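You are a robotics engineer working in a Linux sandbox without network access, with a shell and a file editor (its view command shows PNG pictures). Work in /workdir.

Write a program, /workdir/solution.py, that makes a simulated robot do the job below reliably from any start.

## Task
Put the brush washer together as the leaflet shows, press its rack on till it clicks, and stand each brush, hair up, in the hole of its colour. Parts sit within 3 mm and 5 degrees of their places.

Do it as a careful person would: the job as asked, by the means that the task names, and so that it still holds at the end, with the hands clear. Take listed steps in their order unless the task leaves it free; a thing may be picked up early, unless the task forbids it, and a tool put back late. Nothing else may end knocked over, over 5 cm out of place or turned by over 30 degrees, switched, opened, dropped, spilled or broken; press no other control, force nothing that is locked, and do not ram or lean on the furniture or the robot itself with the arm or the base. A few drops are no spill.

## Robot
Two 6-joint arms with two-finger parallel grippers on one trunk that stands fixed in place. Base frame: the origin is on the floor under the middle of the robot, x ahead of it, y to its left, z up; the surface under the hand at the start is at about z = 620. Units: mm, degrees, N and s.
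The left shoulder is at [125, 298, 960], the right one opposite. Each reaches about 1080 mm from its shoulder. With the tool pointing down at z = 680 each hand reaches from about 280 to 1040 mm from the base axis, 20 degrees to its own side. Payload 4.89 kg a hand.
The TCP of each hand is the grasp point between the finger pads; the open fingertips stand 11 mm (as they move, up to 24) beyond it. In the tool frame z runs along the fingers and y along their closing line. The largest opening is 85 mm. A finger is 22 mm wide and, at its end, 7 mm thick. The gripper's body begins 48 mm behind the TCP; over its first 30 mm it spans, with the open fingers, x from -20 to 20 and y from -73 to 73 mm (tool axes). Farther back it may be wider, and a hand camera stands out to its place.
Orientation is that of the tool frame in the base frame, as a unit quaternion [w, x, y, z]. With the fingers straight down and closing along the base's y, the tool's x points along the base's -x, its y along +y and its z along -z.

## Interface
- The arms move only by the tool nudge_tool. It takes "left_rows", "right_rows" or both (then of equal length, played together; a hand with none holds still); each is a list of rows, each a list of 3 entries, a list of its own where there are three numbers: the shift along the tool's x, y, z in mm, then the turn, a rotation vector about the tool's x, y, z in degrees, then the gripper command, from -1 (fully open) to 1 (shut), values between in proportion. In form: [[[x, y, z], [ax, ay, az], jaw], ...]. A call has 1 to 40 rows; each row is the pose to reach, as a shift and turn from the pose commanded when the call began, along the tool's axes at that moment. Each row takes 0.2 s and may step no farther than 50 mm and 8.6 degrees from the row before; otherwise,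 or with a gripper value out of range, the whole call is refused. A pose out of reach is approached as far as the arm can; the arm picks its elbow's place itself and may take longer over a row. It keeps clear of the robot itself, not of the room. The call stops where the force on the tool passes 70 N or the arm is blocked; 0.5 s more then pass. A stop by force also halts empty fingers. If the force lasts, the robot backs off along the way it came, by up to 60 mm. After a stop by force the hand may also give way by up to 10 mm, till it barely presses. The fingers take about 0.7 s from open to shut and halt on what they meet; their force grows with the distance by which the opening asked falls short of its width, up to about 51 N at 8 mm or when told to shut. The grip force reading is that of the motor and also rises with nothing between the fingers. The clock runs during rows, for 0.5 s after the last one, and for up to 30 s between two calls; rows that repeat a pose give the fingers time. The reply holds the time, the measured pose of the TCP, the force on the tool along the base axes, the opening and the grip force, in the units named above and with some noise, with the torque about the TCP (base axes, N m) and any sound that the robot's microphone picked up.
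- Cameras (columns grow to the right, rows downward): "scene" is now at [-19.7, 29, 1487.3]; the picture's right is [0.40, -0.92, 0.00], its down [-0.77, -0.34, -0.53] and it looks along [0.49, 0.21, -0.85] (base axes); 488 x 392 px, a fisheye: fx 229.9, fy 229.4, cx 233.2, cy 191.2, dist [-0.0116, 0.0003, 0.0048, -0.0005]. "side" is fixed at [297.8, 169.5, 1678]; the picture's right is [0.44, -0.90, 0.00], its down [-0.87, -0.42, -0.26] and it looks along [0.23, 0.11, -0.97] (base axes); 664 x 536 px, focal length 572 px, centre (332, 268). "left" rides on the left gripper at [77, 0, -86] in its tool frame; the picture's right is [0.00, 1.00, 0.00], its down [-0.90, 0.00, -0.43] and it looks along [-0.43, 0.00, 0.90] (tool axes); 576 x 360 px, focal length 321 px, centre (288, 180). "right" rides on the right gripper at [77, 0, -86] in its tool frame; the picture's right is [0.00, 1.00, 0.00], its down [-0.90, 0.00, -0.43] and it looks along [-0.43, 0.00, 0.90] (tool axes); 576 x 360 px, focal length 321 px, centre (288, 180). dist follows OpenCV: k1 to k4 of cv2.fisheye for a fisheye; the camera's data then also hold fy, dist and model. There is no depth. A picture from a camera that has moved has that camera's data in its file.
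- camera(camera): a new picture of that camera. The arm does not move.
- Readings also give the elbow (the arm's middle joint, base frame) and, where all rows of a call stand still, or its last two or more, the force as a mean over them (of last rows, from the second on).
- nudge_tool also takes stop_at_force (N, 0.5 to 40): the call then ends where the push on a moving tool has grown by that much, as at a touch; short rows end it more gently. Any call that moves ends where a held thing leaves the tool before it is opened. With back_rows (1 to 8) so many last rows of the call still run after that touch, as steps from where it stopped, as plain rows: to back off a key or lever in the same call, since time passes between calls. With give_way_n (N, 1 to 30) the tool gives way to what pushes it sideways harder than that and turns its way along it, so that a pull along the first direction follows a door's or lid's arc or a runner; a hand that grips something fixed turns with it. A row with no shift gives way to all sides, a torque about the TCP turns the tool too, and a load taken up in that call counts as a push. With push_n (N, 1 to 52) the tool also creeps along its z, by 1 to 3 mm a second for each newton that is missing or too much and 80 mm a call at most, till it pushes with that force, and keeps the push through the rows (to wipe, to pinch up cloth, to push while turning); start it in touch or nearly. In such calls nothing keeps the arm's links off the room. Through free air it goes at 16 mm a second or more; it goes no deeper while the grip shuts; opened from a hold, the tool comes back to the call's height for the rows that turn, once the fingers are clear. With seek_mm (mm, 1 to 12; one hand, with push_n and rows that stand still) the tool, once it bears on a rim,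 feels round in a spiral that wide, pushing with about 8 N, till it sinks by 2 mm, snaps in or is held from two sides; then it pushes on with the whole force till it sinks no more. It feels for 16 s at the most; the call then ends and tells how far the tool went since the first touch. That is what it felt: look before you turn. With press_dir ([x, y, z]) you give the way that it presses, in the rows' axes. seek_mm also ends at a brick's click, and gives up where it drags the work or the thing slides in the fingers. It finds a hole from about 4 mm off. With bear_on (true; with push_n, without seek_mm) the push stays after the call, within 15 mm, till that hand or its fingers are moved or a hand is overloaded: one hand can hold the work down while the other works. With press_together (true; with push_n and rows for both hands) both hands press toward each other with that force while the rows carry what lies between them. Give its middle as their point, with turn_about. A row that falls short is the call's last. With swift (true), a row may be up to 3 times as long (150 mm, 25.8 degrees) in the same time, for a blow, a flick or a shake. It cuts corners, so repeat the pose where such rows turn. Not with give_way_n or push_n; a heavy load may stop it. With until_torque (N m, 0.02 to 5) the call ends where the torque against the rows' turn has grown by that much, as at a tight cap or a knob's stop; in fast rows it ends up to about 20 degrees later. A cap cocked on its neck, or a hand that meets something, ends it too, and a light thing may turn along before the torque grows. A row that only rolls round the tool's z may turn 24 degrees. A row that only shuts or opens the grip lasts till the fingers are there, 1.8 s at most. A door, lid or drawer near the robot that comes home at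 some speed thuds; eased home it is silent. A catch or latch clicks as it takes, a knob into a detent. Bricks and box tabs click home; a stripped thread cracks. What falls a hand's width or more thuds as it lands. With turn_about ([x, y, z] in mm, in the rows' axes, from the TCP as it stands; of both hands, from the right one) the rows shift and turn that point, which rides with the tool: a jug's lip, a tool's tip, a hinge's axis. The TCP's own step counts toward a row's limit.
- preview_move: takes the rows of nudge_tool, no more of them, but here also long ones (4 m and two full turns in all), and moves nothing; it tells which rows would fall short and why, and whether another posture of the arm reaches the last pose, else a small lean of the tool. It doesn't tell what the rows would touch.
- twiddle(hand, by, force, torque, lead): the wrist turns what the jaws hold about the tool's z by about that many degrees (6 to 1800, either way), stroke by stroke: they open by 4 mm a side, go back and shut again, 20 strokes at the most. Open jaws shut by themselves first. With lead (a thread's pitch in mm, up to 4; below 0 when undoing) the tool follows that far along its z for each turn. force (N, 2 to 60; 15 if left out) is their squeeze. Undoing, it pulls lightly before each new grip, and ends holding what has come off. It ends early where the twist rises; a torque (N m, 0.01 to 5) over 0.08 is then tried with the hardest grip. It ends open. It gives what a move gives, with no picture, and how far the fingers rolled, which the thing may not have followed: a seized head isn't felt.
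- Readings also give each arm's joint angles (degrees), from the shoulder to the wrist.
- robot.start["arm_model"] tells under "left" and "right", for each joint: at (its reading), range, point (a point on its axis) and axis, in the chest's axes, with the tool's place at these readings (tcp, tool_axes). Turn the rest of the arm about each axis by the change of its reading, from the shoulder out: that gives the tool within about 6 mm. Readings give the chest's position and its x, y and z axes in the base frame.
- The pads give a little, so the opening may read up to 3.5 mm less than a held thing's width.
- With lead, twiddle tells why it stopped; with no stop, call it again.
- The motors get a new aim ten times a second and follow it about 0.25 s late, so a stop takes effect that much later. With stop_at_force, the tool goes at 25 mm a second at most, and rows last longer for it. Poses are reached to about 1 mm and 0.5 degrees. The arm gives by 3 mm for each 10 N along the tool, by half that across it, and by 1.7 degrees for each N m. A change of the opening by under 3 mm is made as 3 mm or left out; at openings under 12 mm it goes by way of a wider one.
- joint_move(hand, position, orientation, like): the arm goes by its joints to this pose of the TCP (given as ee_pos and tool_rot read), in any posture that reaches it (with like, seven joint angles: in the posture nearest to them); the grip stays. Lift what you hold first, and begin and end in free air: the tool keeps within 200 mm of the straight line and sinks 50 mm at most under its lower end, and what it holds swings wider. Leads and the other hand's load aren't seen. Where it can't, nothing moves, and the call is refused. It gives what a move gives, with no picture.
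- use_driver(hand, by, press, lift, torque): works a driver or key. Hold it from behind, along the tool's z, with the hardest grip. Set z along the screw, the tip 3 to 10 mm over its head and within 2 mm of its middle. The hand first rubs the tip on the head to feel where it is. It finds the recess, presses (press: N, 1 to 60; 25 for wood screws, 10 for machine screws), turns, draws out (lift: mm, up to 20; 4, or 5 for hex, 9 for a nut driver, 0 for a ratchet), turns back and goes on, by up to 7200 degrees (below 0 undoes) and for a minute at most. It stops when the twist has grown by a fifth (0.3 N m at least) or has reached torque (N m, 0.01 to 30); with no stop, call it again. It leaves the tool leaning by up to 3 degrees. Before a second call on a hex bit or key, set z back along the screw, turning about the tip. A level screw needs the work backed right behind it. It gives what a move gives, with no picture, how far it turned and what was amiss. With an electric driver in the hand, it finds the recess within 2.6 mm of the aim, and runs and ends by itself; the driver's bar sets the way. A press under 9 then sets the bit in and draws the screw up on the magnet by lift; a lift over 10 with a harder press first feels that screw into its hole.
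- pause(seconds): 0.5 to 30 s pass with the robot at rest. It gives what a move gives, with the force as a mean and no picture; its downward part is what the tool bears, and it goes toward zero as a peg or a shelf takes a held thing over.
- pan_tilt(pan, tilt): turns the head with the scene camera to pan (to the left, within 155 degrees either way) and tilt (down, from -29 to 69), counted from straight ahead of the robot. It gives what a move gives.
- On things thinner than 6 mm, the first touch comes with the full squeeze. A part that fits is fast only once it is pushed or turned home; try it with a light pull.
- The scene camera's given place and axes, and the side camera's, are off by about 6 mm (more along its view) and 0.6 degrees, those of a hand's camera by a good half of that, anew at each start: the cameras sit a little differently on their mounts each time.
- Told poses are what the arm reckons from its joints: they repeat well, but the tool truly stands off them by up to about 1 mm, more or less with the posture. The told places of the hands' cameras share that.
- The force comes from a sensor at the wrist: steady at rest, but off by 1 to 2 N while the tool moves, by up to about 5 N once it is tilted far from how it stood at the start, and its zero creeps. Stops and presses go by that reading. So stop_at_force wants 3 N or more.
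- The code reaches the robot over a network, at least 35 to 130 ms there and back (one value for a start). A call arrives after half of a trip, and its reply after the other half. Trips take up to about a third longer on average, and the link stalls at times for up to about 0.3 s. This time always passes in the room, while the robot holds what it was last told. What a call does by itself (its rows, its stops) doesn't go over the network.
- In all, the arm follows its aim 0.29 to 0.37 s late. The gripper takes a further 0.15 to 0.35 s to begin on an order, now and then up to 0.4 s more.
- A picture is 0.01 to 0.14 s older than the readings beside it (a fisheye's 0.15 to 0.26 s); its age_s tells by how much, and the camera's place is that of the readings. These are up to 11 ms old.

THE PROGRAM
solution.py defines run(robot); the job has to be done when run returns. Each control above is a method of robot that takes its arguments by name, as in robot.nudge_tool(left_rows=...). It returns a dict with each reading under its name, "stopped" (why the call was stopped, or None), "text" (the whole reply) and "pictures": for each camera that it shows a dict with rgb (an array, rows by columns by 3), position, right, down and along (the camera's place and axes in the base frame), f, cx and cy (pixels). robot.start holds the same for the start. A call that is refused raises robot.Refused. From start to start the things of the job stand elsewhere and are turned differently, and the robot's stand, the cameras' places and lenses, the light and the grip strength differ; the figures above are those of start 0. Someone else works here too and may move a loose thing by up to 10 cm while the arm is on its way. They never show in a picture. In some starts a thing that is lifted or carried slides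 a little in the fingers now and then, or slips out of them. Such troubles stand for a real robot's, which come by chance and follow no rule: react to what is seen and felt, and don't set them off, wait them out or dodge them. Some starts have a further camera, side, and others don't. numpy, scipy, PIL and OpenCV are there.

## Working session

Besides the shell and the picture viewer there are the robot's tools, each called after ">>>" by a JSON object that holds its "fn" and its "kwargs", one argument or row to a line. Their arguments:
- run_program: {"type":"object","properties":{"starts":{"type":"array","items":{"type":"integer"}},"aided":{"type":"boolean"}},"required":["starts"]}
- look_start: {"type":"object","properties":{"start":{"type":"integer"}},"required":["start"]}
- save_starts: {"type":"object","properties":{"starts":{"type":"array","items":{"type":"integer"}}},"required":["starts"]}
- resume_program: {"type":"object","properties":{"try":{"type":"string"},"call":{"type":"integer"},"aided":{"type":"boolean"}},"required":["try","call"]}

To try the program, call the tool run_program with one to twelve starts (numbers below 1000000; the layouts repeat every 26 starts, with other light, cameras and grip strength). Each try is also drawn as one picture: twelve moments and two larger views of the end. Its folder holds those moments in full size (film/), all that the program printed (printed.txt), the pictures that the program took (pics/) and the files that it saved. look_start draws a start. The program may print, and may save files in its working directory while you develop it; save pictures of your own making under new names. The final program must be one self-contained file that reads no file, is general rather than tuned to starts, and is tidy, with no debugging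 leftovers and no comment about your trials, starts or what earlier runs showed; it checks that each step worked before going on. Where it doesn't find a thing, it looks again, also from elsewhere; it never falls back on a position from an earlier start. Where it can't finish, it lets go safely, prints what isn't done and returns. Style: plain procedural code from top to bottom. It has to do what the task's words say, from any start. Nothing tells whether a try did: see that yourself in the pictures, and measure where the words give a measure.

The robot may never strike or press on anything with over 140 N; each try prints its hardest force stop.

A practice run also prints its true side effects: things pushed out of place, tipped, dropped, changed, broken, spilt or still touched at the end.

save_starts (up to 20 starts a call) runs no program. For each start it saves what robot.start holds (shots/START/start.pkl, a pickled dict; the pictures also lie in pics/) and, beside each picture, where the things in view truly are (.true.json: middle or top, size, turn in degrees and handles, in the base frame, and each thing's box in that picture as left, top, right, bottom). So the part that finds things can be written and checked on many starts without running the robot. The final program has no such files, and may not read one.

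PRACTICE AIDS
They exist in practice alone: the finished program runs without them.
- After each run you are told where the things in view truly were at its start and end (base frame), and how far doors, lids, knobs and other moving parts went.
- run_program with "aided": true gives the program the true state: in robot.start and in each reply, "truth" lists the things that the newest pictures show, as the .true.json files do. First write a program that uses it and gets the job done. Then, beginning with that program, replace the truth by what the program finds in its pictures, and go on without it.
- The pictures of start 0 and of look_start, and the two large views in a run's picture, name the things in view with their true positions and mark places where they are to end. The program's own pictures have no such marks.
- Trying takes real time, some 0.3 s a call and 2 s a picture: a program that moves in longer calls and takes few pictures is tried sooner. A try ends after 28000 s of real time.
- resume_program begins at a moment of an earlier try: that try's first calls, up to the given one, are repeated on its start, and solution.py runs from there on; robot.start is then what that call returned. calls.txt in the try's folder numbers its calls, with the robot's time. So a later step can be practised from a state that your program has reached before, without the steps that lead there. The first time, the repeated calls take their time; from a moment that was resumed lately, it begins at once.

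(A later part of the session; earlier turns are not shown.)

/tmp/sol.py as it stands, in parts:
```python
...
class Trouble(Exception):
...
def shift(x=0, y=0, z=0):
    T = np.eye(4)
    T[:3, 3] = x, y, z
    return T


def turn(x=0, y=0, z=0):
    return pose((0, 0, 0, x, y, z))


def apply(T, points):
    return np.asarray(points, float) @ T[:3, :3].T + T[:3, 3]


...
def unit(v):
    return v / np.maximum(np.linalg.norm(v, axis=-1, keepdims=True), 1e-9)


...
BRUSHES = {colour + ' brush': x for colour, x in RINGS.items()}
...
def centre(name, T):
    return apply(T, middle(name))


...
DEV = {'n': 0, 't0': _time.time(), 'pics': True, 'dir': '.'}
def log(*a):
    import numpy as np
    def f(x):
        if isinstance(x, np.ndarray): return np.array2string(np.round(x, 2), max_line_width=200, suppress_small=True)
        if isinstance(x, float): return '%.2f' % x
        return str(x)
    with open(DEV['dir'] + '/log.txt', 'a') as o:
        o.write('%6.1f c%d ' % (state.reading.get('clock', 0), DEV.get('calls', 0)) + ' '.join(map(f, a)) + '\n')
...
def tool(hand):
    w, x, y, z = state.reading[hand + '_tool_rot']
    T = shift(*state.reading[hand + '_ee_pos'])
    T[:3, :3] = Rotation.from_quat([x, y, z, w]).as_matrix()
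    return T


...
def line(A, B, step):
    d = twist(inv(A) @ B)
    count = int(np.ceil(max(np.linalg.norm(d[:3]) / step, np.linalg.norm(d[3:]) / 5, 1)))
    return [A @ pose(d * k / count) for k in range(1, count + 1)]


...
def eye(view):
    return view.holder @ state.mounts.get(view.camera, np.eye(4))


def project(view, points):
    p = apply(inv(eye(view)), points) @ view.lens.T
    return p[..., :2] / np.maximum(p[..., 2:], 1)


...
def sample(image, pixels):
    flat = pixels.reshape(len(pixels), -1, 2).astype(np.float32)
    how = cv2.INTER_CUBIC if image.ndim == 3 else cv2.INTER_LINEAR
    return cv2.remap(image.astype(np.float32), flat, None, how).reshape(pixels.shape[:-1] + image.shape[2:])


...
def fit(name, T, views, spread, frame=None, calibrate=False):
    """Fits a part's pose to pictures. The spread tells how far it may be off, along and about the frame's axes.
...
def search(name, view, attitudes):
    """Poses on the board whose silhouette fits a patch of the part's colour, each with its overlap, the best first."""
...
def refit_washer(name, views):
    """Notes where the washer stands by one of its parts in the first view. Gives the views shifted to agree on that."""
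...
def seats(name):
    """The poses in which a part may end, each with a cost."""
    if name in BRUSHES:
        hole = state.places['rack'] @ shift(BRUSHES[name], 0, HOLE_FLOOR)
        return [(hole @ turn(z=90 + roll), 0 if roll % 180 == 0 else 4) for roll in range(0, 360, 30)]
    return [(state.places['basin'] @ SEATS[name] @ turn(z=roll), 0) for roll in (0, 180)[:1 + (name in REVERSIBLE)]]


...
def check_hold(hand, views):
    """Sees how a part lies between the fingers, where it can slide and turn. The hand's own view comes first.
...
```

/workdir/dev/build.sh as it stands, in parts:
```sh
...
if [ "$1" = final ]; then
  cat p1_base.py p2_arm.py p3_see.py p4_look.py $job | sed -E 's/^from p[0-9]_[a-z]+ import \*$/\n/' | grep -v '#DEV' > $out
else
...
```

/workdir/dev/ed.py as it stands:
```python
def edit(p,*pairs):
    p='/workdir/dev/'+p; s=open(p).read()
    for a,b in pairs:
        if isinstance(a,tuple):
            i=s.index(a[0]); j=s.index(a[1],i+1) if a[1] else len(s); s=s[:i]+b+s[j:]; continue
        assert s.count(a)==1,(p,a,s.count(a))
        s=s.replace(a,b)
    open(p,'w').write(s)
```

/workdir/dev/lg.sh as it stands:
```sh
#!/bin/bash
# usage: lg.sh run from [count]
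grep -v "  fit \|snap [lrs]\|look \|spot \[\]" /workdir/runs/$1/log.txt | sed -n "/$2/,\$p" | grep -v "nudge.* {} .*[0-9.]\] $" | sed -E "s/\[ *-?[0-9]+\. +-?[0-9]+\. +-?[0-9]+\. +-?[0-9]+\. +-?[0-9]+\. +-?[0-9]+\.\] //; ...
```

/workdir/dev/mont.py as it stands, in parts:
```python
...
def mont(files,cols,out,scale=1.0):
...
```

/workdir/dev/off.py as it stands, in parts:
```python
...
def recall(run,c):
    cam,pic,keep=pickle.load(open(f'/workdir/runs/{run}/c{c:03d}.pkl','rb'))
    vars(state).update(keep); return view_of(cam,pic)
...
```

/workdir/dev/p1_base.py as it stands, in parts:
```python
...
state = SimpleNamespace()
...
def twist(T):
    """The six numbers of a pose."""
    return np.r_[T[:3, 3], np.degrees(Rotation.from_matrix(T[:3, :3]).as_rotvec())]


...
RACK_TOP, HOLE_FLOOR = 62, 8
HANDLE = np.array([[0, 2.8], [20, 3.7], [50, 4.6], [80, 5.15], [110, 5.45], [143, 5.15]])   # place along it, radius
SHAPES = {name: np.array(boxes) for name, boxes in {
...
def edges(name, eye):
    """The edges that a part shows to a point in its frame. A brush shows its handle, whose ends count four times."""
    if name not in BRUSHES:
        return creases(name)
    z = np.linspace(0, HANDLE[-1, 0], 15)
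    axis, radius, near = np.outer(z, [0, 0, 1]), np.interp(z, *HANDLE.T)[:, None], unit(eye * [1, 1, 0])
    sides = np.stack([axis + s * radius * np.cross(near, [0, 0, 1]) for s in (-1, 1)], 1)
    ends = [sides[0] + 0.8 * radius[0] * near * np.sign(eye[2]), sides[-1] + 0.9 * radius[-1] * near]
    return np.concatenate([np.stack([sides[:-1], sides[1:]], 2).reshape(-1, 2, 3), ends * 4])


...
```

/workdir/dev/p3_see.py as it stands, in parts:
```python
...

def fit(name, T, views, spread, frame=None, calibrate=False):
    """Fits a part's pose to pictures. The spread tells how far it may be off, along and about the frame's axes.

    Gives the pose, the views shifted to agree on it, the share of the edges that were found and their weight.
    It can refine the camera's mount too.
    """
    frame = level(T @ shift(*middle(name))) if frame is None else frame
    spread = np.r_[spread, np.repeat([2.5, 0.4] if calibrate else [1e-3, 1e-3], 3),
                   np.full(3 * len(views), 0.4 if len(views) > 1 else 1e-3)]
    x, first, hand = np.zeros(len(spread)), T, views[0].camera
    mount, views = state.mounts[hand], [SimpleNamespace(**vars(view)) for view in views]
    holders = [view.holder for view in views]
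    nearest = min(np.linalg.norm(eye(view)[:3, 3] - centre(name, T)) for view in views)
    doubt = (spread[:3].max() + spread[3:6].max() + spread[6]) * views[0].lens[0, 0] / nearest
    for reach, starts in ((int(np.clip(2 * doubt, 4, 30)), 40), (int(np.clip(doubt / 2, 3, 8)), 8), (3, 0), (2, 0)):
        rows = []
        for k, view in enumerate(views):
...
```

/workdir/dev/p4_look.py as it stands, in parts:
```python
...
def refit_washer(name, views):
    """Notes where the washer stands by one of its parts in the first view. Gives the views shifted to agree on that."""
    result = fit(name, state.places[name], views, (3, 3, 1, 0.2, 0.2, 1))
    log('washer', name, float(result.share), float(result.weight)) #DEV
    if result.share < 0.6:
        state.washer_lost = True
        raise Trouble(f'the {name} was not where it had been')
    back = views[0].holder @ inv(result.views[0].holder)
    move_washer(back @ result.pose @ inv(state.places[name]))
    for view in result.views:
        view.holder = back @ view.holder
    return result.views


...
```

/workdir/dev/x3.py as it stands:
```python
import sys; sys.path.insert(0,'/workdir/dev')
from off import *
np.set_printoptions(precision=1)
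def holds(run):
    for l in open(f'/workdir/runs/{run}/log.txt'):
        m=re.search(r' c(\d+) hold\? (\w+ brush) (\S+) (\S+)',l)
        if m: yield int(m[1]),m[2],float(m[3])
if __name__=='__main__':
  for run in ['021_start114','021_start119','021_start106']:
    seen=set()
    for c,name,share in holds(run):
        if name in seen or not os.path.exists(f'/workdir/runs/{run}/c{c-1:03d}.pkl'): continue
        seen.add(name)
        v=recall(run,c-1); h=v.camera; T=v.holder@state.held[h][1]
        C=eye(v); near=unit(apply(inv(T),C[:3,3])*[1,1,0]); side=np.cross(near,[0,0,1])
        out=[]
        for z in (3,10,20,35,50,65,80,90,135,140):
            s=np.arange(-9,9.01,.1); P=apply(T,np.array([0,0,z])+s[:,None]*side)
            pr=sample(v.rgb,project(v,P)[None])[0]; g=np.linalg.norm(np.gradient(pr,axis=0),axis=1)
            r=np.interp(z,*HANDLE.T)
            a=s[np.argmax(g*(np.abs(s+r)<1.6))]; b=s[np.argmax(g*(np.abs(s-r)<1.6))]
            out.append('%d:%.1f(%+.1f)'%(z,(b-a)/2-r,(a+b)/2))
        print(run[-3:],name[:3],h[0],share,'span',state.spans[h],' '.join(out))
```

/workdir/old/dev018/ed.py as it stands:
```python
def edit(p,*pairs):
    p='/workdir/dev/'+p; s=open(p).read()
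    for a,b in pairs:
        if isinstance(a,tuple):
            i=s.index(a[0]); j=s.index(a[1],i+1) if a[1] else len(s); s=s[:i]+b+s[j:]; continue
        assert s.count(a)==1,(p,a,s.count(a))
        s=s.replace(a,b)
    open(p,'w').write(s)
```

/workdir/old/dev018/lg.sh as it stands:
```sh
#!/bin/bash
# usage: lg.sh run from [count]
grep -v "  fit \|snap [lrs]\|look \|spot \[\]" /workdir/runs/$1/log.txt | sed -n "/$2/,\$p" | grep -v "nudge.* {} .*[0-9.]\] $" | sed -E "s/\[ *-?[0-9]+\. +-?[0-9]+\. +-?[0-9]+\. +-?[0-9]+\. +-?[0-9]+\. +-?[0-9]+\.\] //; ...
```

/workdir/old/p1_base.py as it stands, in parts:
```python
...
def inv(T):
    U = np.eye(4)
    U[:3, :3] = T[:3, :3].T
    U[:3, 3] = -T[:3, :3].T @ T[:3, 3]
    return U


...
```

```bash
cd /workdir && grep -l sought runs/*/log.txt; grep -B32 -A28 "TROUBLE the rack did not" <(dev/lg.sh 021_start124 "===== rack" 200 170)
```

```text
runs/017_start7/log.txt
runs/018_start16/log.txt
runs/021_start124/log.txt
runs/021_start129/log.txt
 580.3 c237 inspect rack 2 0.97 [ 109.89 -247.81 75.54 90.74 -52.42 90.94]
 580.3 c237 seated? rack [ 247.44 27.12 67.56 -110.42 -29.85 -110.04]
 580.3 c237 pick rack right 8.83 [ 11.66 0. 64.05 -0. -144. -0. ] 52
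 596.4 c243 nudge right 10 F6 off 0.40 0.30 [-0.3 -2.8 3.6] 52.50 
 598.4 c244 nudge right 6 F4 off 0.80 0.30 [-0.3 -2.4 3.5] 52.50 
 598.4 c244 arrived [ 0.68 -0.46 -0.08 0.21 -0.09 -0.2 ]
 603.2 c246 nudge right 10 F30 off 0.30 0.30 [ 0. -2.5 2. ] 33.90 
 603.2 c247 hold? rack 0.98 42.00
 603.2 c247 hold rack [ 0.24 0.06 -0.34 -0.09 -0.34 0.1 ]
 603.2 c247 goal rack 0 1.99 0
 626.5 c255 washer basin 0.92 148.48
 626.5 c255 hold? rack 0.94 71.61
 626.5 c255 hold rack [-0.06 -0.18 0.06 -0.13 0.13 0.04]
 626.5 c255 offset [-0.5 -0.18 47.32 -0.16 0.04 0.13]
 630.4 c257 nudge right 7 F6 off 0.20 0.00 [ 0.3 -2.1 1. ] 33.90 
 631.5 c260 washer basin 0.96 130.09
 631.5 c260 hold? rack 0.95 62.80
 631.5 c260 hold rack [ 0.22 -0.04 -0.26 -0.05 -0.28 0. ]
 631.5 c260 offset [ 0.58 0.19 13.97 -0.06 -0.39 0.16]
 634.0 c261 nudge right 4 F4 off 0.60 0.40 [ 0. -1.7 0.9] 33.90 
 634.0 c261 offset [ 0.33 0.54 9.57 0.07 -0.42 0.03]
 636.6 c262 nudge right 10 F4 off 2.40 0.10 [ 0.1 -2.1 0.8] 33.90 stopped in row 10
 636.6 c262 entry [ 0.84 -0.38 5.17 -0.03 0.04 -0.02]
 654.3 c263 nudge right 2 {'push_n': 8, 'seek_mm': 3, } off 1.90 0.50 [ 1.7 -4.4 9. ] 33.90 the right tool went since the first touch: [-0.6, 0.8, -0.2]
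 654.3 c263 sought [-0.07 -0.65 3.87 -0.06 -0.39 -0.36]
 654.3 c263 down [-0.07 -0.65 3.87 -0.06 -0.39 -0.36]
 656.4 c264 nudge right 12 F6 off 8.00 0.50 [ 2. -3.5 4.1] 33.90 stopped in row 8
 656.4 c264 seated [-0.27 -0.95 3.97 -0.06 -0.39 0.16]
 657.5 c267 washer basin 0.95 116.43
 657.5 c267 hold? rack 0.95 58.40
 657.5 c267 hold rack [ 0.13 0.16 -0.02 0.12 -0.34 -0.21]
 657.5 c267 offset [ 0.73 -0.41 4.17 0.02 -0.64 -0.03]
 657.5 c267 TROUBLE the rack did not go in
 662.6 c268 nudge right 18 F25 off 1.80 0.10 [ 0.3 -1.7 0.3] 33.90 
 662.6 c269 hold? rack 1.00 41.00
 662.6 c269 hold rack [-0.03 0. 0.03 0.02 0. -0.03]
 662.6 c269 goal rack 0 1.93 0
 675.3 c277 washer basin 0.94 146.11
 675.3 c277 hold? rack 0.94 72.01
 675.3 c277 hold rack [-0.22 -0.04 0.32 -0.08 0.25 -0.02]
 675.3 c277 offset [ 0.41 0.33 46.6 -0.03 0.24 0.27]
 679.2 c279 nudge right 7 F6 off 1.10 0.40 [ 0.1 -2.1 0.7] 33.90 
 680.3 c282 washer basin 0.98 129.67
 680.3 c282 hold? rack 0.95 63.20
 680.3 c282 hold rack [ 0.16 -0.02 -0.21 -0.04 -0.19 -0.02]
 680.3 c282 offset [-0.46 0.36 14.02 0.11 0.05 0.28]
 682.6 c283 nudge right 4 F4 off 0.60 0.30 [ 0.2 -1.7 0.7] 33.90 
 682.6 c283 offset [-0.44 0.44 10.22 0.11 0.05 0.28]
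 685.6 c284 nudge right 11 F4 off 1.20 0.30 [-0.1 -1.2 3.8] 33.90 
 686.6 c285 nudge right 1 F10 off 1.60 0.20 [ 0.2 -1.3 6.2] 33.90 
 686.6 c285 down [ 0.7 -0.23 3.77 0.13 -0.23 0.1 ]
 688.6 c286 nudge right 12 F6 off 9.10 0.20 [-0.4 -1.5 5.1] 33.90 stopped in row 7
 688.6 c286 seated [ 0.76 -0.01 3.96 0.08 -0.28 0.2 ]
 689.7 c289 washer basin 0.94 117.17
 689.7 c289 hold? rack 0.97 60.80
 689.7 c289 hold rack [ 0.02 0. -0.01 -0.02 -0.04 -0.02]
 689.7 c289 offset [ 1.48 0.36 3.98 0.12 -0.27 0.09]
 696.6 c295 washer basin 0.97 138.75
 696.6 c295 left rack 0.97 94.72
 696.6 c295 seated? rack [ 0.76 0.53 2.62 0.62 -0.44 0.12]
 718.8 c300 nudge right 18 F5 off 4.30 0.30 [0.5 0.4 1. ] 0.00 stopped in row 18
```

```bash
cd /workdir && dev/lg.sh 021_start106 "===== green" 60 170; dev/lg.sh 021_start108 "===== scrub" 14 170
```

```text
1590.1 c557 ===== green brush
1590.1 c557 seated? green brush [-214.06 -278.44 -2.25 -0.06 90.67 0.04]
1629.0 c565 inspect green brush 1 1.00 [-132.03 -331.74 18.64 0.95 92.14 -0.96]
1645.3 c569 inspect green brush 2 0.89 [-132.75 -330.77 19.04 -0.02 89.95 0.11]
1645.3 c569 seated? green brush [-216.96 -278.01 3.95 -0.01 90.25 -0.02]
1645.3 c569 pick green brush right 6.01 [ -9.55 0. 119.55 0. 135. 0. ] 28.50
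1663.6 c576 nudge right 10 F6 off 0.40 0.20 [ 5. -1.2 -2.4] 28.40 
1665.6 c577 nudge right 6 F4 off 0.50 0.20 [ 5. -1.2 -2.1] 28.40 
1665.6 c577 arrived [ 0.17 -0.44 0.11 0.14 -0.09 0.1 ]
1670.6 c579 nudge right 11 F30 off 0.70 0.20 [ 4.9 -0.8 -3.3] 10.40 
1670.6 c579 goal green brush 0 0.79 0
1685.2 c586 washer rack 0.96 28.93
1685.2 c586 hold? green brush 0.84 33.28
1685.2 c586 hold green brush [-5.74 -0.03 3.23 0.05 4. -0.04]
1685.2 c586 offset [-2.1 0.87 95.7 -0.01 4.23 0.09]
1689.8 c588 nudge right 8 F6 off 0.70 0.30 [-2.5 2.5 3.1] 10.40 
1690.9 c591 washer rack 0.98 44.98
1690.9 c591 hold? green brush 0.79 35.66
1690.9 c591 hold green brush [-0.03 0.04 0.02 0.05 -0.07 -0.02]
1690.9 c591 offset [ 1.14 -1.25 60.52 0.32 -0.25 0. ]
1693.6 c592 nudge right 4 F4 off 0.70 0.20 [-2.6 2.6 2.9] 10.40 
1693.6 c592 offset [ 0.32 -0.99 57.39 -0.19 -0.14 0.02]
1696.6 c593 nudge right 11 F4 off 0.30 0.20 [-2.5 2.4 3.1] 10.40 
1699.4 c594 nudge right 10 F10 off 0.80 0.20 [-1.3 2.1 3.3] 10.40 
1699.4 c594 down [ 0.18 -0.21 11.51 -0.09 0.16 0.07]
1705.3 c595 nudge right 34 F6 off 9.00 0.10 [-1.4 2.5 4. ] 10.40 stopped in row 26
1705.3 c595 seated [ 0.01 0.3 -3.38 -0.09 0.11 0.07]
1711.5 c601 washer rack 0.97 61.67
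1711.5 c601 left green brush 0.85 24.09
1711.5 c601 seated? green brush [ 6.38 1.36 -5.87 -0. -1.35 0.87]
1724.1 c606 inspect green brush 1 0.79 [ 68.44 -50.44 149.43 0.02 173.09 -3.09]
1739.2 c610 inspect green brush 2 0.79 [ 70.55 -50.49 145.84 24.81 169.91 -1.2 ]
1762.2 c615 inspect green brush 3 0.67 [ 83.25 -51.07 -6.39 0.85 -3.57 -13.59]
1762.2 c615 seated? green brush [ -3.67 -2.56 -23.01 -0.33 3.4 7.32]
1762.2 c615 pick green brush right 3.42 [ 3.86 0. 132.57 -175.03 -0. 42.02] 28.50
1781.1 c620 TROUBLE the green brush was no longer where it had been
1781.1 c620 seated? green brush [ -3.67 -2.56 -23.01 -0.33 3.4 7.32]
1789.2 c624 inspect green brush 1 0.90 [ 39.65 -63.75 144.97 90.5 107.43 49.84]
1800.1 c627 inspect green brush 2 0.44 [ 36.89 -64.46 140.44 -11.66 128.26 5.09]
1896.8 c682 TROUBLE the green brush could not be made out
2028.1 c740 TROUBLE the green brush could not be made out
2146.5 c797 TROUBLE the green brush could not be made out
2279.6 c855 TROUBLE the green brush could not be made out
2396.7 c912 TROUBLE the green brush could not be made out
2530.8 c970 TROUBLE the green brush could not be made out
2647.4 c1027 TROUBLE the green brush could not be made out
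2780.7 c1085 TROUBLE the green brush could not be made out
2900.1 c1142 TROUBLE the green brush could not be made out
 274.0 c121 ===== scrub plate
 274.0 c121 seated? scrub plate [ 77.25 335.5 -6.4 0.43 -0.27 -4.02]
 287.9 c126 inspect scrub plate 1 0.92 [ 47.36 389.65 0.15 0.22 0.01 -3.87]
 303.9 c130 inspect scrub plate 2 0.94 [ 47.14 389.38 0.14 0.12 0.16 -3.83]
 303.9 c130 seated? scrub plate [ 76.99 335.18 -5.04 0.14 0.25 -3.84]
 303.9 c130 pick scrub plate right 11.74 [ -0. 9.92 76.97 -94.83 -94.83 -48.32] 46
 311.6 c134 TROUBLE the scrub plate was no longer where it had been
 315.4 c135 nudge right 15 F25 off 0.80 0.10 [ 0.9 -1.6 -3.4] 46.00 
 315.4 c135 seated? scrub plate [ 76.99 335.18 -5.04 0.14 0.25 -3.84]
 331.4 c140 inspect scrub plate 1 0.86 [-10.9 390.74 0.08 0.33 0.09 -3.95]
 355.5 c144 inspect scrub plate 2 0.91 [-10.79 390.45 0.24 0.23 0.13 -3.88]
 355.5 c144 seated? scrub plate [ 19.05 336.26 -4.85 0.25 0.22 -3.89]
 355.5 c144 pick scrub plate right 4.86 [ -0. 21.78 61.37 -106.65 -106.65 -34.65] 46
 365.3 c150 nudge right 10 F6 off 0.60 0.30 [ 0.7 -1.1 -1.2] 46.00 
```

```bash
cd /workdir && cat > dev/e1.py <<'E'
from ed import edit
edit('p1_base.py',
("HANDLE = np.array([[0, 2.8], [20, 3.7], [50, 4.6], [80, 5.15], [110, 5.45], [143, 5.15]])","HANDLE = np.array([[0, 2.9], [50, 4.2], [100, 5.3], [143, 5.3]])"))
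E
(cd dev && python3 e1.py); cat > dev/x4.py <<'E'
import sys; sys.path.insert(0,'/workdir/dev')
from x3 import *
np.set_printoptions(precision=1)
DEV['pics']=False
for run in sys.argv[1:]:
    for c,name,share in holds(run):
        if not os.path.exists(f'/workdir/runs/{run}/c{c-1:03d}.pkl'): continue
        a=recall(run,c-1); b=recall(run,c); h=a.camera
        if not state.held[h] or b.camera==h: continue
        H0=state.held[h][1]
        views=refit_washer('rack',[a,b]); check_hold(h,views)
        l=[x for x in open('/tmp/off/log.txt') if 'hold?' in x][-1].split()
        print(run[-3:],c,name[:3],h[0],share,'->',l[-2],'dist %d'%np.linalg.norm(eye(b)[:3,3]-state.places['rack'][:3,3]),'offset',twist(inv(seats(name)[0][0])@tool(h)@state.held[h][1]),'change',twist(inv(H0)@state.held[h][1])[[0,2,4]])
E
timeout 500 python3 dev/x4.py 021_start106 021_start108 021_start114
```

```text
106 355 red r 0.78 -> 0.90 dist 590 offset [-1.5  0.6 98.3 -0.1 -0.3  0.3] change [-1.2  3.3 -0.4]
106 360 red r 0.84 -> 0.93 dist 589 offset [-0.4 -0.3 59.7 -0.1  0.1  0. ] change [ 0. -0.  0.]
106 367 red r 0.85 -> 0.93 dist 589 offset [-2.7 -0.2 50.9 -0.   0.7  0.1] change [-2.3 -0.1  0.7]
106 381 red r 0.8 -> 0.94 dist 589 offset [-8.7  0.5 93.5  0.2  3.9  0. ] change [-9.8  0.1  4.3]
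106 386 red r 0.79 -> 0.82 dist 589 offset [-0.6  0.2 60.3  0.3  0.  -0.1] change [-0.1  0.2 -0.1]
106 393 red r 0.87 -> 0.83 dist 589 offset [-0.8 -0.2 36.9 -0.3  0.3 -0.2] change [-1.2  0.3  0.3]
106 406 red r 0.77 -> 0.89 dist 589 offset [-25.5   0.3 108.5   0.2  10.8   0.2] change [-24.5  14.1  10.5]
106 411 red r 0.83 -> 0.83 dist 588 offset [ 9.  -0.9 54.3 -0.1 -5.4  0.3] change [ 9.3 -5.2 -5.6]
106 416 red r 0.81 -> 0.76 dist 588 offset [ 2.1 -0.9 60.8 -0.3 -1.1 -0.2] change [ 2.   0.9 -1. ]
106 423 red r 0.86 -> 0.87 dist 588 offset [-1.8  0.1 10.5 -0.1  0.6 -0.2] change [-1.8 -2.5  0.5]
106 495 red r 0.81 -> 0.91 dist 588 offset [ 0.1 -0.8 94.5 -0.4 -0.2 -0.1] change [-0.1  0.2 -0.2]
106 500 red r 0.81 -> 0.89 dist 588 offset [ 0.3  0.1 60.4  0.  -0.2 -0.2] change [-0.2  0.   0. ]
106 542 yel r 0.87 -> 0.96 dist 645 offset [ 0.3 -0.  97.  -0.1 -0.1 -0. ] change [ 0.5  3.5 -0.3]
106 547 yel r 0.87 -> 1.00 dist 645 offset [-1.3  0.2 61.7  0.4  0.1 -0.2] change [-1.2  1.1  0.2]
106 586 gre r 0.84 -> 0.93 dist 665 offset [ -6.7   0.8 100.6  -0.1   2.8   0.1] change [-6.6  6.3  2.5]
106 591 gre r 0.79 -> 0.87 dist 665 offset [-0.1 -1.3 60.2  0.3 -0.2 -0. ] change [-1.1 -0.2 -0. ]
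108 326 red r 0.94 -> 0.94 dist 619 offset [-3.5 -2.2 97.2 -0.   0.2 -0.3] change [-2.6  2.3  0.3]
108 331 red r 0.86 -> 0.93 dist 619 offset [-0.5  0.3 60.8  0.3 -0.  -0. ] change [-0.8  0.7  0.2]
108 369 yel r 0.97 -> 0.99 dist 647 offset [ 0.1 -0.4 97.5 -0.  -0.2  0.2] change [-2.2  2.2  0.1]
108 374 yel r 0.97 -> 1.00 dist 648 offset [-2.8  0.2 60.1 -0.  -0.2 -0.1] change [-0.1  0.  -0.2]
108 379 yel r 0.96 -> 1.00 dist 648 offset [ 0.9 -0.2 61.4 -0.  -0.5 -0.1] change [ 0.   1.  -0.4]
108 417 gre r 0.94 -> 0.90 dist 621 offset [-0.2  0.4 96.7 -0.1 -0.   0.3] change [-2.3  2.1  0.2]
108 422 gre r 0.94 -> 0.97 dist 622 offset [-2.  -1.2 59.  -0.3 -0.6 -0.3] change [ 0.7 -0.5 -0.4]
114 320 red r 0.88 -> 0.91 dist 439 offset [-2.5 -0.6 96.8 -0.   0.2  0.1] change [-2.8  2.7  0.2]
114 325 red r 0.81 -> 0.83 dist 439 offset [-1.5 -0.3 61.1  0.1  0.3 -0.1] change [-0.9  0.8  0.1]
114 363 yel l 0.88 -> 0.93 dist 410 offset [ 2.4  1.2 91.3  0.3 -0.6  0.2] change [ 2.6 -2.9 -0.6]
114 368 yel l 0.9 -> 0.98 dist 411 offset [ 1.2  0.4 58.9  0.2 -0.4  0.2] change [ 1.2 -1.3 -0.4]
114 404 gre r 0.77 -> 0.90 dist 387 offset [-3.2  1.3 96.9  0.   0.4  0.3] change [-3.2  3.8  0.2]
114 409 gre r 0.76 -> 0.90 dist 386 offset [-1.1 -0.3 59.4  0.3 -0.1 -0.1] change [-0.5  0.6  0.1]
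```

```bash
cd /workdir && cat > dev/x4.py <<'E'
import sys; sys.path.insert(0,'/workdir/dev')
from x3 import *
np.set_printoptions(precision=1)
DEV['pics']=False
orig=sol.edges
def noends(name,e):
    E=orig(name,e); return E[:-8] if name in BRUSHES else E
for run in sys.argv[1:]:
    seen=set()
    for c,name,share in holds(run):
        if not os.path.exists(f'/workdir/runs/{run}/c{c-1:03d}.pkl') or name in seen: continue
        a=recall(run,c-1); b=recall(run,c); h=a.camera
        if not state.held[h] or b.camera==h: continue
        seen.add(name); H0=state.held[h][1]
        views=refit_washer('rack',[a,b]); frame=views[0].holder
        sol.edges=noends
        r=fit(name,frame@H0,views[1:],(3,0.01,3,0.01,0.01,0.01),frame); T=r.pose
        d=twist(inv(frame@H0)@T); T=frame@H0@shift(x=d[0])
        sol.edges=orig
        v=views[0]; out=[]
        for z0 in (0,143):
            s=np.arange(-8,8.01,.1); P=apply(T,np.c_[0*s,0*s,z0+s]); px=project(v,P)
            if (px<1).any() or (px>v.size-2).any(): out.append('  -  '); continue
            pr=sample(v.rgb,px[None])[0]; g=np.linalg.norm(np.gradient(pr,axis=0),axis=1)
            e=apply(inv(T),eye(v)[:3,3]); E=orig(name,e)[-8:][int(z0>0)].mean(0); zm=E[2]+(0-E[0])*(e[2]-E[2])/(e[0]-E[0])
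            out.append('%+.1f(model %+.1f)'%(s[np.argmax(g)],zm-z0))
        side=unit(apply(inv(T),eye(b)[:3,3]))
        print(run[-3:],c,name[:3],h[0],'watcher',side,'share %.2f w %.0f'%(r.share,r.weight),'dx %.1f'%d[0],*out,'eye',e)
E
timeout 500 python3 dev/x4.py 021_start114 021_start119 018_start0 018_start7 021_start106 021_start108 021_start124
```

```text
114 320 red r watcher [0.  0.7 0.8] share 1.00 w 12 dx -3.2 +0.4(model -2.5)   -   eye [-122.5    2.2  127.6]
114 363 yel l watcher [-0.  -0.6  0.8] share 0.94 w 11 dx 1.2 -4.2(model -2.3)   -   eye [-125.     3.3  123.3]
114 404 gre r watcher [-0.2  0.6  0.8] share 1.00 w 12 dx -3.9 +2.2(model -2.5)   -   eye [-122.3    2.2  127.2]
119 364 red r watcher [0.  0.6 0.8] share 1.00 w 12 dx -2.6 -0.2(model -2.5)   -   eye [-119.6   -1.2  124.4]
119 407 yel l watcher [-0.2 -0.6  0.8] share 0.99 w 13 dx 1.1 -3.8(model -2.1)   -   eye [-123.9   -0.5  111.7]
119 448 gre r watcher [0.2 0.6 0.8] share 1.00 w 13 dx -3.5 -0.1(model -2.2)   -   eye [-116.7   -1.2  106.7]
rt0 325 red r watcher [0.  0.7 0.8] share 0.95 w 12 dx -1.7 -2.9(model -2.4)   -   eye [-117.9    0.7  121.6]
rt0 368 yel l watcher [ 0.  -0.7  0.8] share 0.95 w 12 dx -1.2 -3.0(model -2.4)   -   eye [-124.7   -0.   128. ]
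rt0 410 gre r watcher [0.2 0.6 0.8] share 1.00 w 12 dx -2.1 +0.2(model -2.4)   -   eye [-120.6    0.7  123.9]
rt7 333 red r watcher [0.  0.6 0.8] share 1.00 w 13 dx -2.2 +1.7(model -2.0)   -   eye [-128.     0.9  108.7]
rt7 375 yel r watcher [0.2 0.6 0.8] share 0.88 w 15 dx 4.1 -4.9(model -1.8)   -   eye [-138.3    0.9  105.2]
rt7 421 gre r watcher [0.2 0.6 0.8] share 0.95 w 14 dx -0.6 +1.3(model -2.0)   -   eye [-129.6    0.9  108.2]
106 355 red r watcher [-0.3  0.5  0.9] share 0.93 w 6 dx -2.7 +2.1(model -2.5)   -   eye [-122.7    0.4  127.9]
106 542 yel r watcher [-0.3  0.5  0.8] share 0.80 w 6 dx -1.9 +3.4(model -2.4)   -   eye [-124.6    0.4  127.9]
106 586 gre r watcher [-0.6  0.4  0.7] share 0.78 w 7 dx -5.0 +2.1(model -2.5)   -   eye [-120.7    0.4  128. ]
108 326 red r watcher [-0.6  0.6  0.5] share 1.00 w 8 dx -3.3 +0.5(model -2.4)   -   eye [-123.7   -1.5  127.6]
108 369 yel r watcher [-0.6  0.6  0.5] share 1.00 w 8 dx -3.9 +1.5(model -2.5)   -   eye [-121.8   -1.5  127.7]
108 417 gre r watcher [-0.6  0.6  0.5] share 0.95 w 8 dx -4.6 +2.0(model -2.5)   -   eye [-121.8   -1.5  128. ]
124 329 red r watcher [-0.6  0.6  0.5] share 0.92 w 8 dx -2.0 -0.5(model -2.4)   -   eye [-122.8   -2.7  124.7]
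124 371 yel r watcher [-0.6  0.6  0.5] share 0.95 w 6 dx -1.3 -1.6(model -2.1)   -   eye [-124.1   -2.7  109.9]
124 413 gre r watcher [-0.6  0.6  0.5] share 0.94 w 8 dx -1.3 -1.8(model -2.4)   -   eye [-124.    -2.7  124.1]
```

```bash
cd /workdir && cat > dev/e1.py <<'E'
from ed import edit
edit('p3_see.py',
("def fit(name, T, views, spread, frame=None, calibrate=False):","def fit(name, T, views, spread, frame=None, calibrate=False, slack=0.4):"),
("""    Gives the pose, the views shifted to agree on it, the share of the edges that were found and their weight.
    It can refine the camera's mount too.
""","""    Gives the pose, the views shifted to agree on it, the share of the edges that were found and their weight.
    The slack tells how far the views after the first may be shifted. It can refine the camera's mount too.
"""),
("""                   np.full(3 * len(views), 0.4 if len(views) > 1 else 1e-3)]""",
"""                   np.repeat([0.3 if views[1:] else 1e-3] + [slack] * len(views[1:]), 3)]"""))
edit('p4_look.py',("(3, 3, 1, 0.2, 0.2, 1))","(3, 3, 1, 0.2, 0.2, 1), slack=2.5)"))
E
(cd dev && python3 e1.py); cat > dev/x4.py <<'E'
import sys; sys.path.insert(0,'/workdir/dev')
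from x3 import *
np.set_printoptions(precision=1)
DEV['pics']=False
for run in sys.argv[1:]:
    cnt={}
    for c,name,share in holds(run):
        if not os.path.exists(f'/workdir/runs/{run}/c{c-1:03d}.pkl'): continue
        a=recall(run,c-1); b=recall(run,c); h=a.camera
        if not state.held[h] or b.camera==h: continue
        cnt[name]=cnt.get(name,0)+1
        if cnt[name]>3: continue
        H0=state.held[h][1]; R0=state.places['rack']
        views=refit_washer('rack',[a,b]); frame=views[0].holder
        r=fit(name,frame@H0,views[1:],(3,0.01,3,0.01,0.01,0.01),frame); d=twist(inv(frame@H0)@r.pose)
        only=twist(inv(seats(name)[0][0])@frame@H0@shift(x=d[0]))[0]
        check_hold(h,views)
        l=[x for x in open('/tmp/off/log.txt') if 'hold?' in x][-1].split()
        print(run[-3:],c,name[:3],h[0],l[-2],'wshift',views[1].holder[:3,3]-b.holder[:3,3],'rack',(state.places['rack']-R0)[:3,3],'watcher only %.1f'%only,'offset',twist(inv(seats(name)[0][0])@tool(h)@state.held[h][1])[:3],'change',twist(inv(H0)@state.held[h][1])[[0,2,4]])
E
timeout 500 python3 dev/x4.py 021_start106 021_start108 021_start114 018_start7
```

```text
106 355 red r 0.91 wshift [ 0.3  0.1 -0.7] rack [-0.4 -0.2  0.1] watcher only -2.7 offset [-0.4  0.2 97. ] change [ 0.1  2.  -0.6]
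106 360 red r 0.92 wshift [ 0.2 -0.1 -0. ] rack [0.2 0.4 0.8] watcher only -2.8 offset [-0.4 -0.3 59.7] change [ 0.1 -0.1 -0.1]
106 367 red r 0.93 wshift [ 0.6 -0.1  0.1] rack [ 0.1 -0.  -0. ] watcher only -2.8 offset [-2.7 -0.1 51. ] change [-2.2 -0.1  0.7]
106 542 yel r 0.96 wshift [ 0.1  0.  -0.4] rack [-0.2 -0.1  0.1] watcher only -1.6 offset [ 0.3 -0.3 97. ] change [ 0.5  3.5 -0.3]
106 547 yel r 1.00 wshift [ 0.5 -0.1 -0.1] rack [ 0.5 -0.2 -0.4] watcher only -1.7 offset [-1.3  0.2 61.7] change [-1.2  1.1  0.2]
106 586 gre r 0.92 wshift [0.  0.6 0.1] rack [-0.  -0.9 -0. ] watcher only -4.1 offset [-2.1  0.2 95.9] change [-1.9  1.6  0.3]
106 591 gre r 0.87 wshift [-0.3  1.4 -0.2] rack [-0.4  1.4 -0.2] watcher only -2.3 offset [-0.2 -1.4 60.3] change [-1.1 -0.3 -0.1]
108 326 red r 1.00 wshift [-0.8 -0.9  0.2] rack [ 1.2  1.3 -0. ] watcher only -5.3 offset [-4.1 -1.4 98.3] change [-3.7  3.4  0.4]
108 331 red r 1.00 wshift [0.9 0.  0.2] rack [0.9 0.2 0.3] watcher only -0.2 offset [ 2.2  0.4 58. ] change [ 2.  -2.1 -0.7]
108 369 yel r 0.99 wshift [ 0.8 -0.1  0.5] rack [-1.2  0.1 -0.1] watcher only -2.0 offset [-0.9 -0.1 97.2] change [-2.1  2.2  0.1]
108 374 yel r 1.00 wshift [ 1.8 -0.2  1.1] rack [ 2.5 -0.9  0.3] watcher only -3.0 offset [-2.9  0.2 60.1] change [-0.1  0.  -0.1]
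108 379 yel r 1.00 wshift [ 2.  -0.1  1.1] rack [0.  0.2 0. ] watcher only 0.6 offset [ 1.1 -0.3 61.2] change [ 0.3  0.7 -0.4]
108 417 gre r 0.90 wshift [0.8 0.1 1. ] rack [-1.1 -0.1 -0.2] watcher only -3.0 offset [-1.6  0.7 96.6] change [-2.3  2.2  0.3]
108 422 gre r 0.97 wshift [1.7 0.4 1.1] rack [2.2 0.  0.4] watcher only -1.9 offset [-1.8 -1.3 58.7] change [ 1.1 -0.9 -0.4]
114 320 red r 0.89 wshift [-0.2 -0.3 -0.9] rack [0.3 0.5 0.1] watcher only -2.9 offset [-2.8 -0.8 97.4] change [-3.3  3.2  0.3]
114 325 red r 0.86 wshift [ 0.2 -0.5 -1.4] rack [ 0.3 -0.  -0.5] watcher only -1.5 offset [-1.  -0.3 60.5] change [-0.3  0.2  0. ]
114 363 yel l 0.89 wshift [ 0.2  0.4 -0.7] rack [-0.2 -0.6  0.1] watcher only 1.1 offset [ 0.4  1.1 93.5] change [ 0.7 -0.9 -0. ]
114 368 yel l 0.98 wshift [-0.   0.4 -0.9] rack [-0.1  0.3 -0.7] watcher only 0.5 offset [ 1.2  0.4 58.9] change [ 1.2 -1.3 -0.4]
114 404 gre r 0.90 wshift [ 0.1  0.2 -0.3] rack [-0.1 -0.3  0. ] watcher only -3.8 offset [-3.   0.9 96.6] change [-3.   3.5  0.1]
114 409 gre r 0.90 wshift [ 0.9  0.4 -0.4] rack [0.6 1.  0.4] watcher only -1.2 offset [-1.  -0.3 59.3] change [-0.2  0.3  0. ]
rt7 333 red r 0.88 wshift [-2.3 -3.2 -2. ] rack [-0.9 -0.3  0.2] watcher only -2.9 offset [-2.3  0.5 97.9] change [-2.7  4.1 -0.2]
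rt7 338 red r 0.87 wshift [-2.2 -3.4 -2.8] rack [-0.9  0.4  1.2] watcher only -1.6 offset [-1.1 -0.  60.7] change [-2.   1.6 -0. ]
rt7 375 yel r 0.90 wshift [-0.7 -0.4  0.7] rack [ 1.   0.5 -0.1] watcher only 2.0 offset [ 2.5  0.2 91.6] change [ 4.  -2.9 -0.7]
rt7 380 yel r 0.91 wshift [-2.4 -0.7  0.3] rack [-2.6 -0.9 -0.1] watcher only 1.4 offset [ 3.1  1.  56.5] change [ 0.8 -3.6 -0.7]
rt7 385 yel r 0.92 wshift [-2.3 -0.6  0.6] rack [-0.3 -0.1  0.5] watcher only -1.2 offset [-0.2 -0.4 59.6] change [-0.2  0.  -0.2]
rt7 421 gre r 0.91 wshift [-1.6 -0.9  0.3] rack [-0.4  0.1 -0.1] watcher only -1.6 offset [-0.5  0.4 97.4] change [-0.3  2.9 -0. ]
rt7 426 gre r 0.89 wshift [-2.3 -1.   0.5] rack [-1.1  0.1  1.4] watcher only -1.5 offset [-0.6  0.1 60.1] change [-1.9  1.3 -0. ]
```

```bash
cd /workdir && cat > dev/x4.py <<'E'
import sys; sys.path.insert(0,'/workdir/dev')
from x3 import *
np.set_printoptions(precision=1)
DEV['pics']=False
tiles=[]
for run in sys.argv[1:]:
    for l in open(f'/workdir/runs/{run}/log.txt'):
        m=re.search(r' c(\d+) inspect (\w+ brush) (\d) (\S+)',l)
        if not m or m[3]=='3': continue
        v=recall(run,int(m[1])); name=m[2]
        y={'yellow':-209,'red':-271,'green':-331}[name.split()[0]]
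        if name not in state.places or abs(apply(inv(state.board),centre(name,state.places[name]))[1]-y)>12: continue
        T=state.board@shift(-130,y,20)@turn(y=90)
        T=fit(name,T,[v],(2,2,.01,.01,.01,.5)).pose
        out=[]
        for z0 in (0,143):
            s=np.arange(-9,9.01,.1); px=project(v,apply(T,np.c_[0*s,0*s,z0+s]))
            if (px<1).any() or (px>v.size-2).any(): out.append(np.nan); continue
            pr=sample(v.rgb,px[None])[0]; g=np.linalg.norm(np.gradient(pr,axis=0),axis=1); out.append(z0+s[np.argmax(g)])
        e=apply(inv(T),eye(v)[:3,3]); sl=[(e[2]-z)/np.hypot(*e[:2]) for z in (0,143)]
        L=out[1]-out[0]+5.3*sl[1]-2.9*max(sl[0],0)*1+2.9*max(-sl[0],0)*-1*0
        print(run[-3:],name[:3],'ends',np.array(out),'slopes',np.array(sl),'raw %.1f'%(out[1]-out[0]),'L %.1f'%(out[1]+5.3*sl[1]-out[0]-2.9*abs(sl[0])))
        if len(tiles)<6 and abs(sl[1])<.4:
            zz,ss=np.meshgrid(np.arange(-8,200,.14),np.arange(-9,9,.14)); side=np.cross(unit(e*[1,1,0]),[0,0,1])
            px=project(v,apply(T,ss[...,None]*side+zz[...,None]*[0,0,1])).astype(np.float32)
            im=np.uint8(255*(np.clip(cv2.remap(v.rgb,px,None,cv2.INTER_CUBIC)[:,:,::-1],0,255)/255)**.7).copy()
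            for z in (0,143): cv2.line(im,(int((z+8)/.14),0),(int((z+8)/.14),20),(255,0,255),1)
            tiles.append(im)
mont(tiles,1,'/tmp/m.png')
E
timeout 500 python3 dev/x4.py 021_start108 021_start114 021_start119 018_start7
```

```text
108 red ends [  1.2 148.7] slopes [ 0.4 -0.2] raw 147.5 L 145.3
108 red ends [  1.6 149.1] slopes [ 0.4 -0.2] raw 147.5 L 145.3
108 yel ends [  1.6 148.6] slopes [ 0.4 -0.2] raw 147.0 L 144.8
108 yel ends [  1.2 148.6] slopes [ 0.4 -0.2] raw 147.4 L 145.2
108 gre ends [  1.  148.9] slopes [ 0.4 -0.2] raw 147.9 L 145.7
108 gre ends [  1.3 149.1] slopes [ 0.4 -0.2] raw 147.8 L 145.6
114 red ends [  1.3 149.3] slopes [ 0.4 -0.2] raw 148.0 L 145.8
114 red ends [  1.5 148.7] slopes [ 0.4 -0.2] raw 147.2 L 145.0
114 yel ends [ -1.4 146. ] slopes [ 0.4 -0.2] raw 147.4 L 145.2
114 yel ends [  1.2 149.5] slopes [ 0.4 -0.2] raw 148.3 L 146.2
114 gre ends [  1.5 149.7] slopes [ 0.4 -0.2] raw 148.2 L 146.0
114 gre ends [  1.6 148.9] slopes [ 0.4 -0.2] raw 147.3 L 145.1
119 red ends [  1.4 149.1] slopes [ 0.4 -0.2] raw 147.7 L 145.4
119 red ends [  1.2 148.9] slopes [ 0.4 -0.2] raw 147.7 L 145.5
119 yel ends [  1.1 148.7] slopes [ 0.4 -0.2] raw 147.6 L 145.3
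119 yel ends [ -1.4 146.2] slopes [ 0.4 -0.2] raw 147.6 L 145.4
119 gre ends [  2.3 149.3] slopes [ 0.4 -0.2] raw 147.0 L 144.8
119 gre ends [  4.9 144.9] slopes [ 0.3 -0.3] raw 140.0 L 137.5
rt7 red ends [  1.8 148.6] slopes [ 0.4 -0.2] raw 146.8 L 144.5
rt7 red ends [  1.4 149.2] slopes [ 0.4 -0.2] raw 147.8 L 145.5
rt7 yel ends [  1.1 147.8] slopes [ 0.4 -0.2] raw 146.7 L 144.5
rt7 yel ends [  1.  148.3] slopes [ 0.4 -0.2] raw 147.3 L 145.1
rt7 gre ends [  1.4 148.8] slopes [ 0.4 -0.2] raw 147.4 L 145.2
rt7 gre ends [  2.2 149. ] slopes [ 0.4 -0.2] raw 146.8 L 144.6
```

View /tmp/m.png

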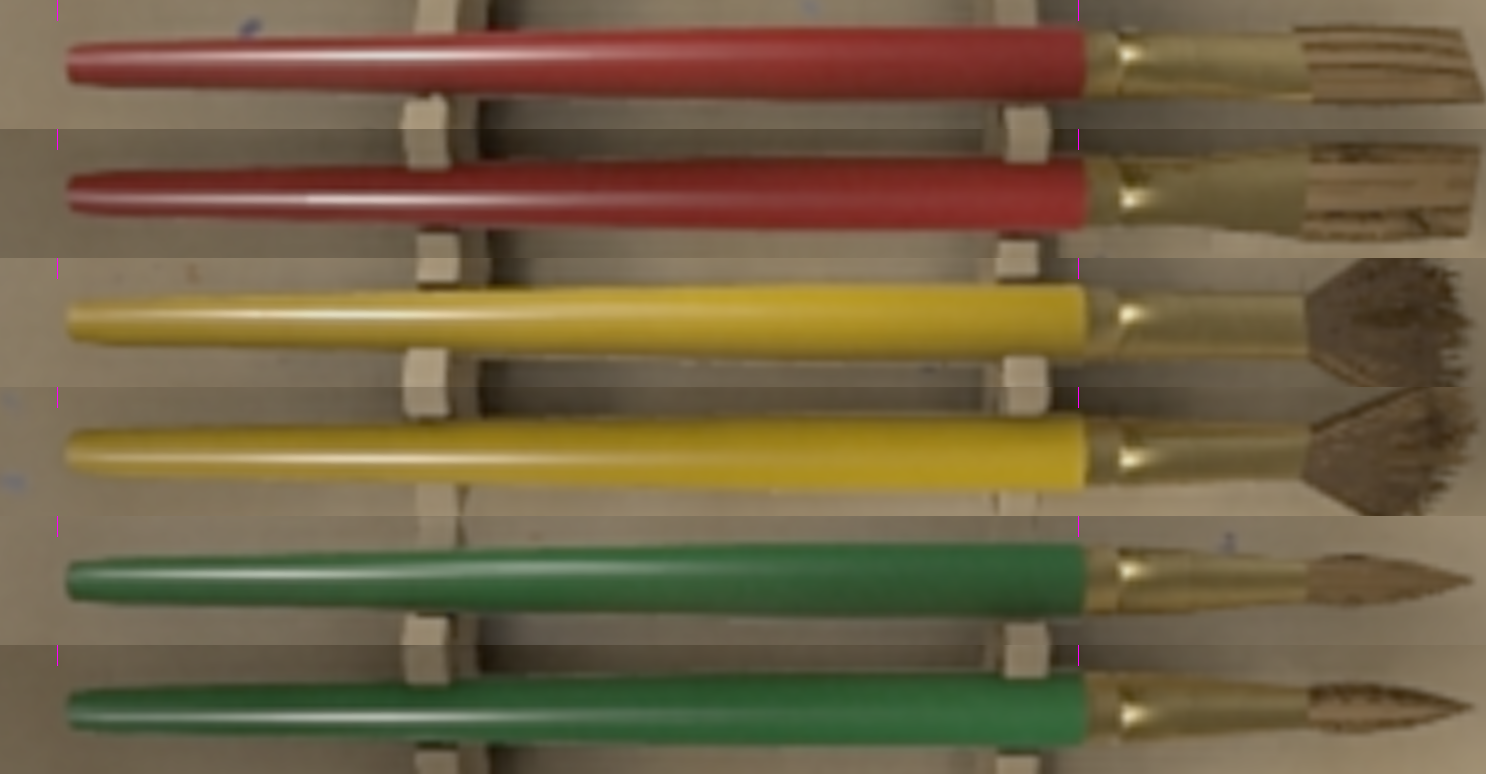

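```bash
cd /workdir && cat > dev/e1.py <<'E'
from ed import edit
edit('p1_base.py',
("[[0, 2.9], [50, 4.2], [100, 5.3], [143, 5.3]]","[[0, 2.9], [49, 4.2], [99, 5.3], [141, 5.3]]"),
("A brush shows its handle, whose ends count four times.","A brush shows its handle, whose butt counts three times."),
("""    ends = [sides[0] + 0.8 * radius[0] * near * np.sign(eye[2]), sides[-1] + 0.9 * radius[-1] * near]
    return np.concatenate([np.stack([sides[:-1], sides[1:]], 2).reshape(-1, 2, 3), ends * 4])""",
"""    butt, neck = sides[0] + 0.6 * radius[0] * near * np.sign(eye[2]), sides[-1] + 0.9 * radius[-1] * near
    return np.concatenate([np.stack([sides[:-1], sides[1:]], 2).reshape(-1, 2, 3), [butt, butt, butt, neck]])"""))
E
(cd dev && python3 e1.py); cat > dev/x4.py <<'E'
import sys; sys.path.insert(0,'/workdir/dev')
from x3 import *
np.set_printoptions(precision=1)
DEV['pics']=False
for run in sys.argv[1:]:
    cnt={}
    for c,name,share in holds(run):
        if not os.path.exists(f'/workdir/runs/{run}/c{c-1:03d}.pkl'): continue
        a=recall(run,c-1); b=recall(run,c); h=a.camera
        if not state.held[h] or b.camera==h: continue
        cnt[name]=cnt.get(name,0)+1
        if cnt[name]>2: continue
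        H0=state.held[h][1]; R0=state.places['rack']
        views=refit_washer('rack',[a,b]); frame=views[0].holder
        r=fit(name,frame@H0,views[1:],(3,0.01,3,0.01,0.01,0.01),frame); d=twist(inv(frame@H0)@r.pose)
        only=twist(inv(seats(name)[0][0])@frame@H0@shift(x=d[0]))[0]
        check_hold(h,views)
        l=[x for x in open('/tmp/off/log.txt') if 'hold?' in x][-1].split()
        print(run[-3:],c,name[:3],h[0],l[-2],'watcher only %.1f'%only,'offset',twist(inv(seats(name)[0][0])@tool(h)@state.held[h][1])[:3],'change',twist(inv(H0)@state.held[h][1])[[0,2,4]])
E
timeout 500 python3 dev/x4.py 021_start106 021_start108 021_start114 018_start7
```

```text
106 355 red r 0.95 watcher only -2.6 offset [-1.4  0.2 97.4] change [-1.   2.4 -0. ]
106 360 red r 0.97 watcher only -3.0 offset [-2.7 -0.2 61.6] change [-2.2  1.8  0.5]
106 542 yel r 0.95 watcher only -2.0 offset [-2.1 -0.2 98.9] change [-1.9  5.4  0.7]
106 547 yel r 0.93 watcher only -1.8 offset [-1.8  0.2 61.7] change [-1.8  1.1  0.6]
106 586 gre r 0.90 watcher only -4.1 offset [-2.3  0.2 95.5] change [-2.1  1.2  0.5]
106 591 gre r 0.91 watcher only -2.2 offset [-1.1 -1.4 62.2] change [-2.   1.6 -0. ]
108 326 red r 1.00 watcher only -5.3 offset [-4.3 -1.3 97.9] change [-3.9  3.   0.5]
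108 331 red r 1.00 watcher only -0.3 offset [-0.1  0.4 59.9] change [-0.4 -0.2  0.2]
108 369 yel r 0.94 watcher only -1.9 offset [-1.4 -0.1 97.1] change [-2.6  2.   0.3]
108 374 yel r 0.97 watcher only -3.1 offset [-3.2  0.2 59.9] change [-0.4 -0.2  0.1]
108 417 gre r 0.96 watcher only -3.0 offset [-1.9  0.7 96.3] change [-2.7  1.9  0.4]
108 422 gre r 0.95 watcher only -1.9 offset [-1.7 -1.3 59.7] change [ 1.2  0.1 -0.5]
114 320 red r 0.95 watcher only -2.9 offset [-2.6 -0.8 96.7] change [-3.1  2.4  0.3]
114 325 red r 0.91 watcher only -1.5 offset [-1.2 -0.3 60.2] change [-0.5 -0.2  0. ]
114 363 yel l 0.94 watcher only 1.1 offset [ 1.   1.2 92.3] change [ 1.3 -2.1 -0.2]
114 368 yel l 0.95 watcher only 0.4 offset [ 0.1  0.4 59.7] change [ 0.  -0.5 -0.2]
114 404 gre r 0.99 watcher only -3.8 offset [-3.2  0.9 96.3] change [-3.1  3.1  0.2]
114 409 gre r 0.95 watcher only -1.1 offset [-0.7 -0.3 60.5] change [ 0.   1.5 -0. ]
rt7 333 red r 0.92 watcher only -2.9 offset [-2.   0.4 97.2] change [-2.4  3.3 -0.2]
rt7 338 red r 0.98 watcher only -1.5 offset [-1.  -0.1 60.1] change [-1.8  1.   0. ]
rt7 375 yel r 0.89 watcher only 2.0 offset [ 2.9  0.3 93.6] change [ 4.4 -0.9 -0.8]
rt7 380 yel r 0.89 watcher only 1.4 offset [ 2.1  1.2 57. ] change [-0.2 -3.1 -0.3]
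rt7 421 gre r 0.97 watcher only -1.6 offset [-1.4  0.5 97.8] change [-1.2  3.3  0.1]
rt7 426 gre r 0.97 watcher only -1.5 offset [-1.1  0.1 60.1] change [-2.4  1.4  0. ]
```

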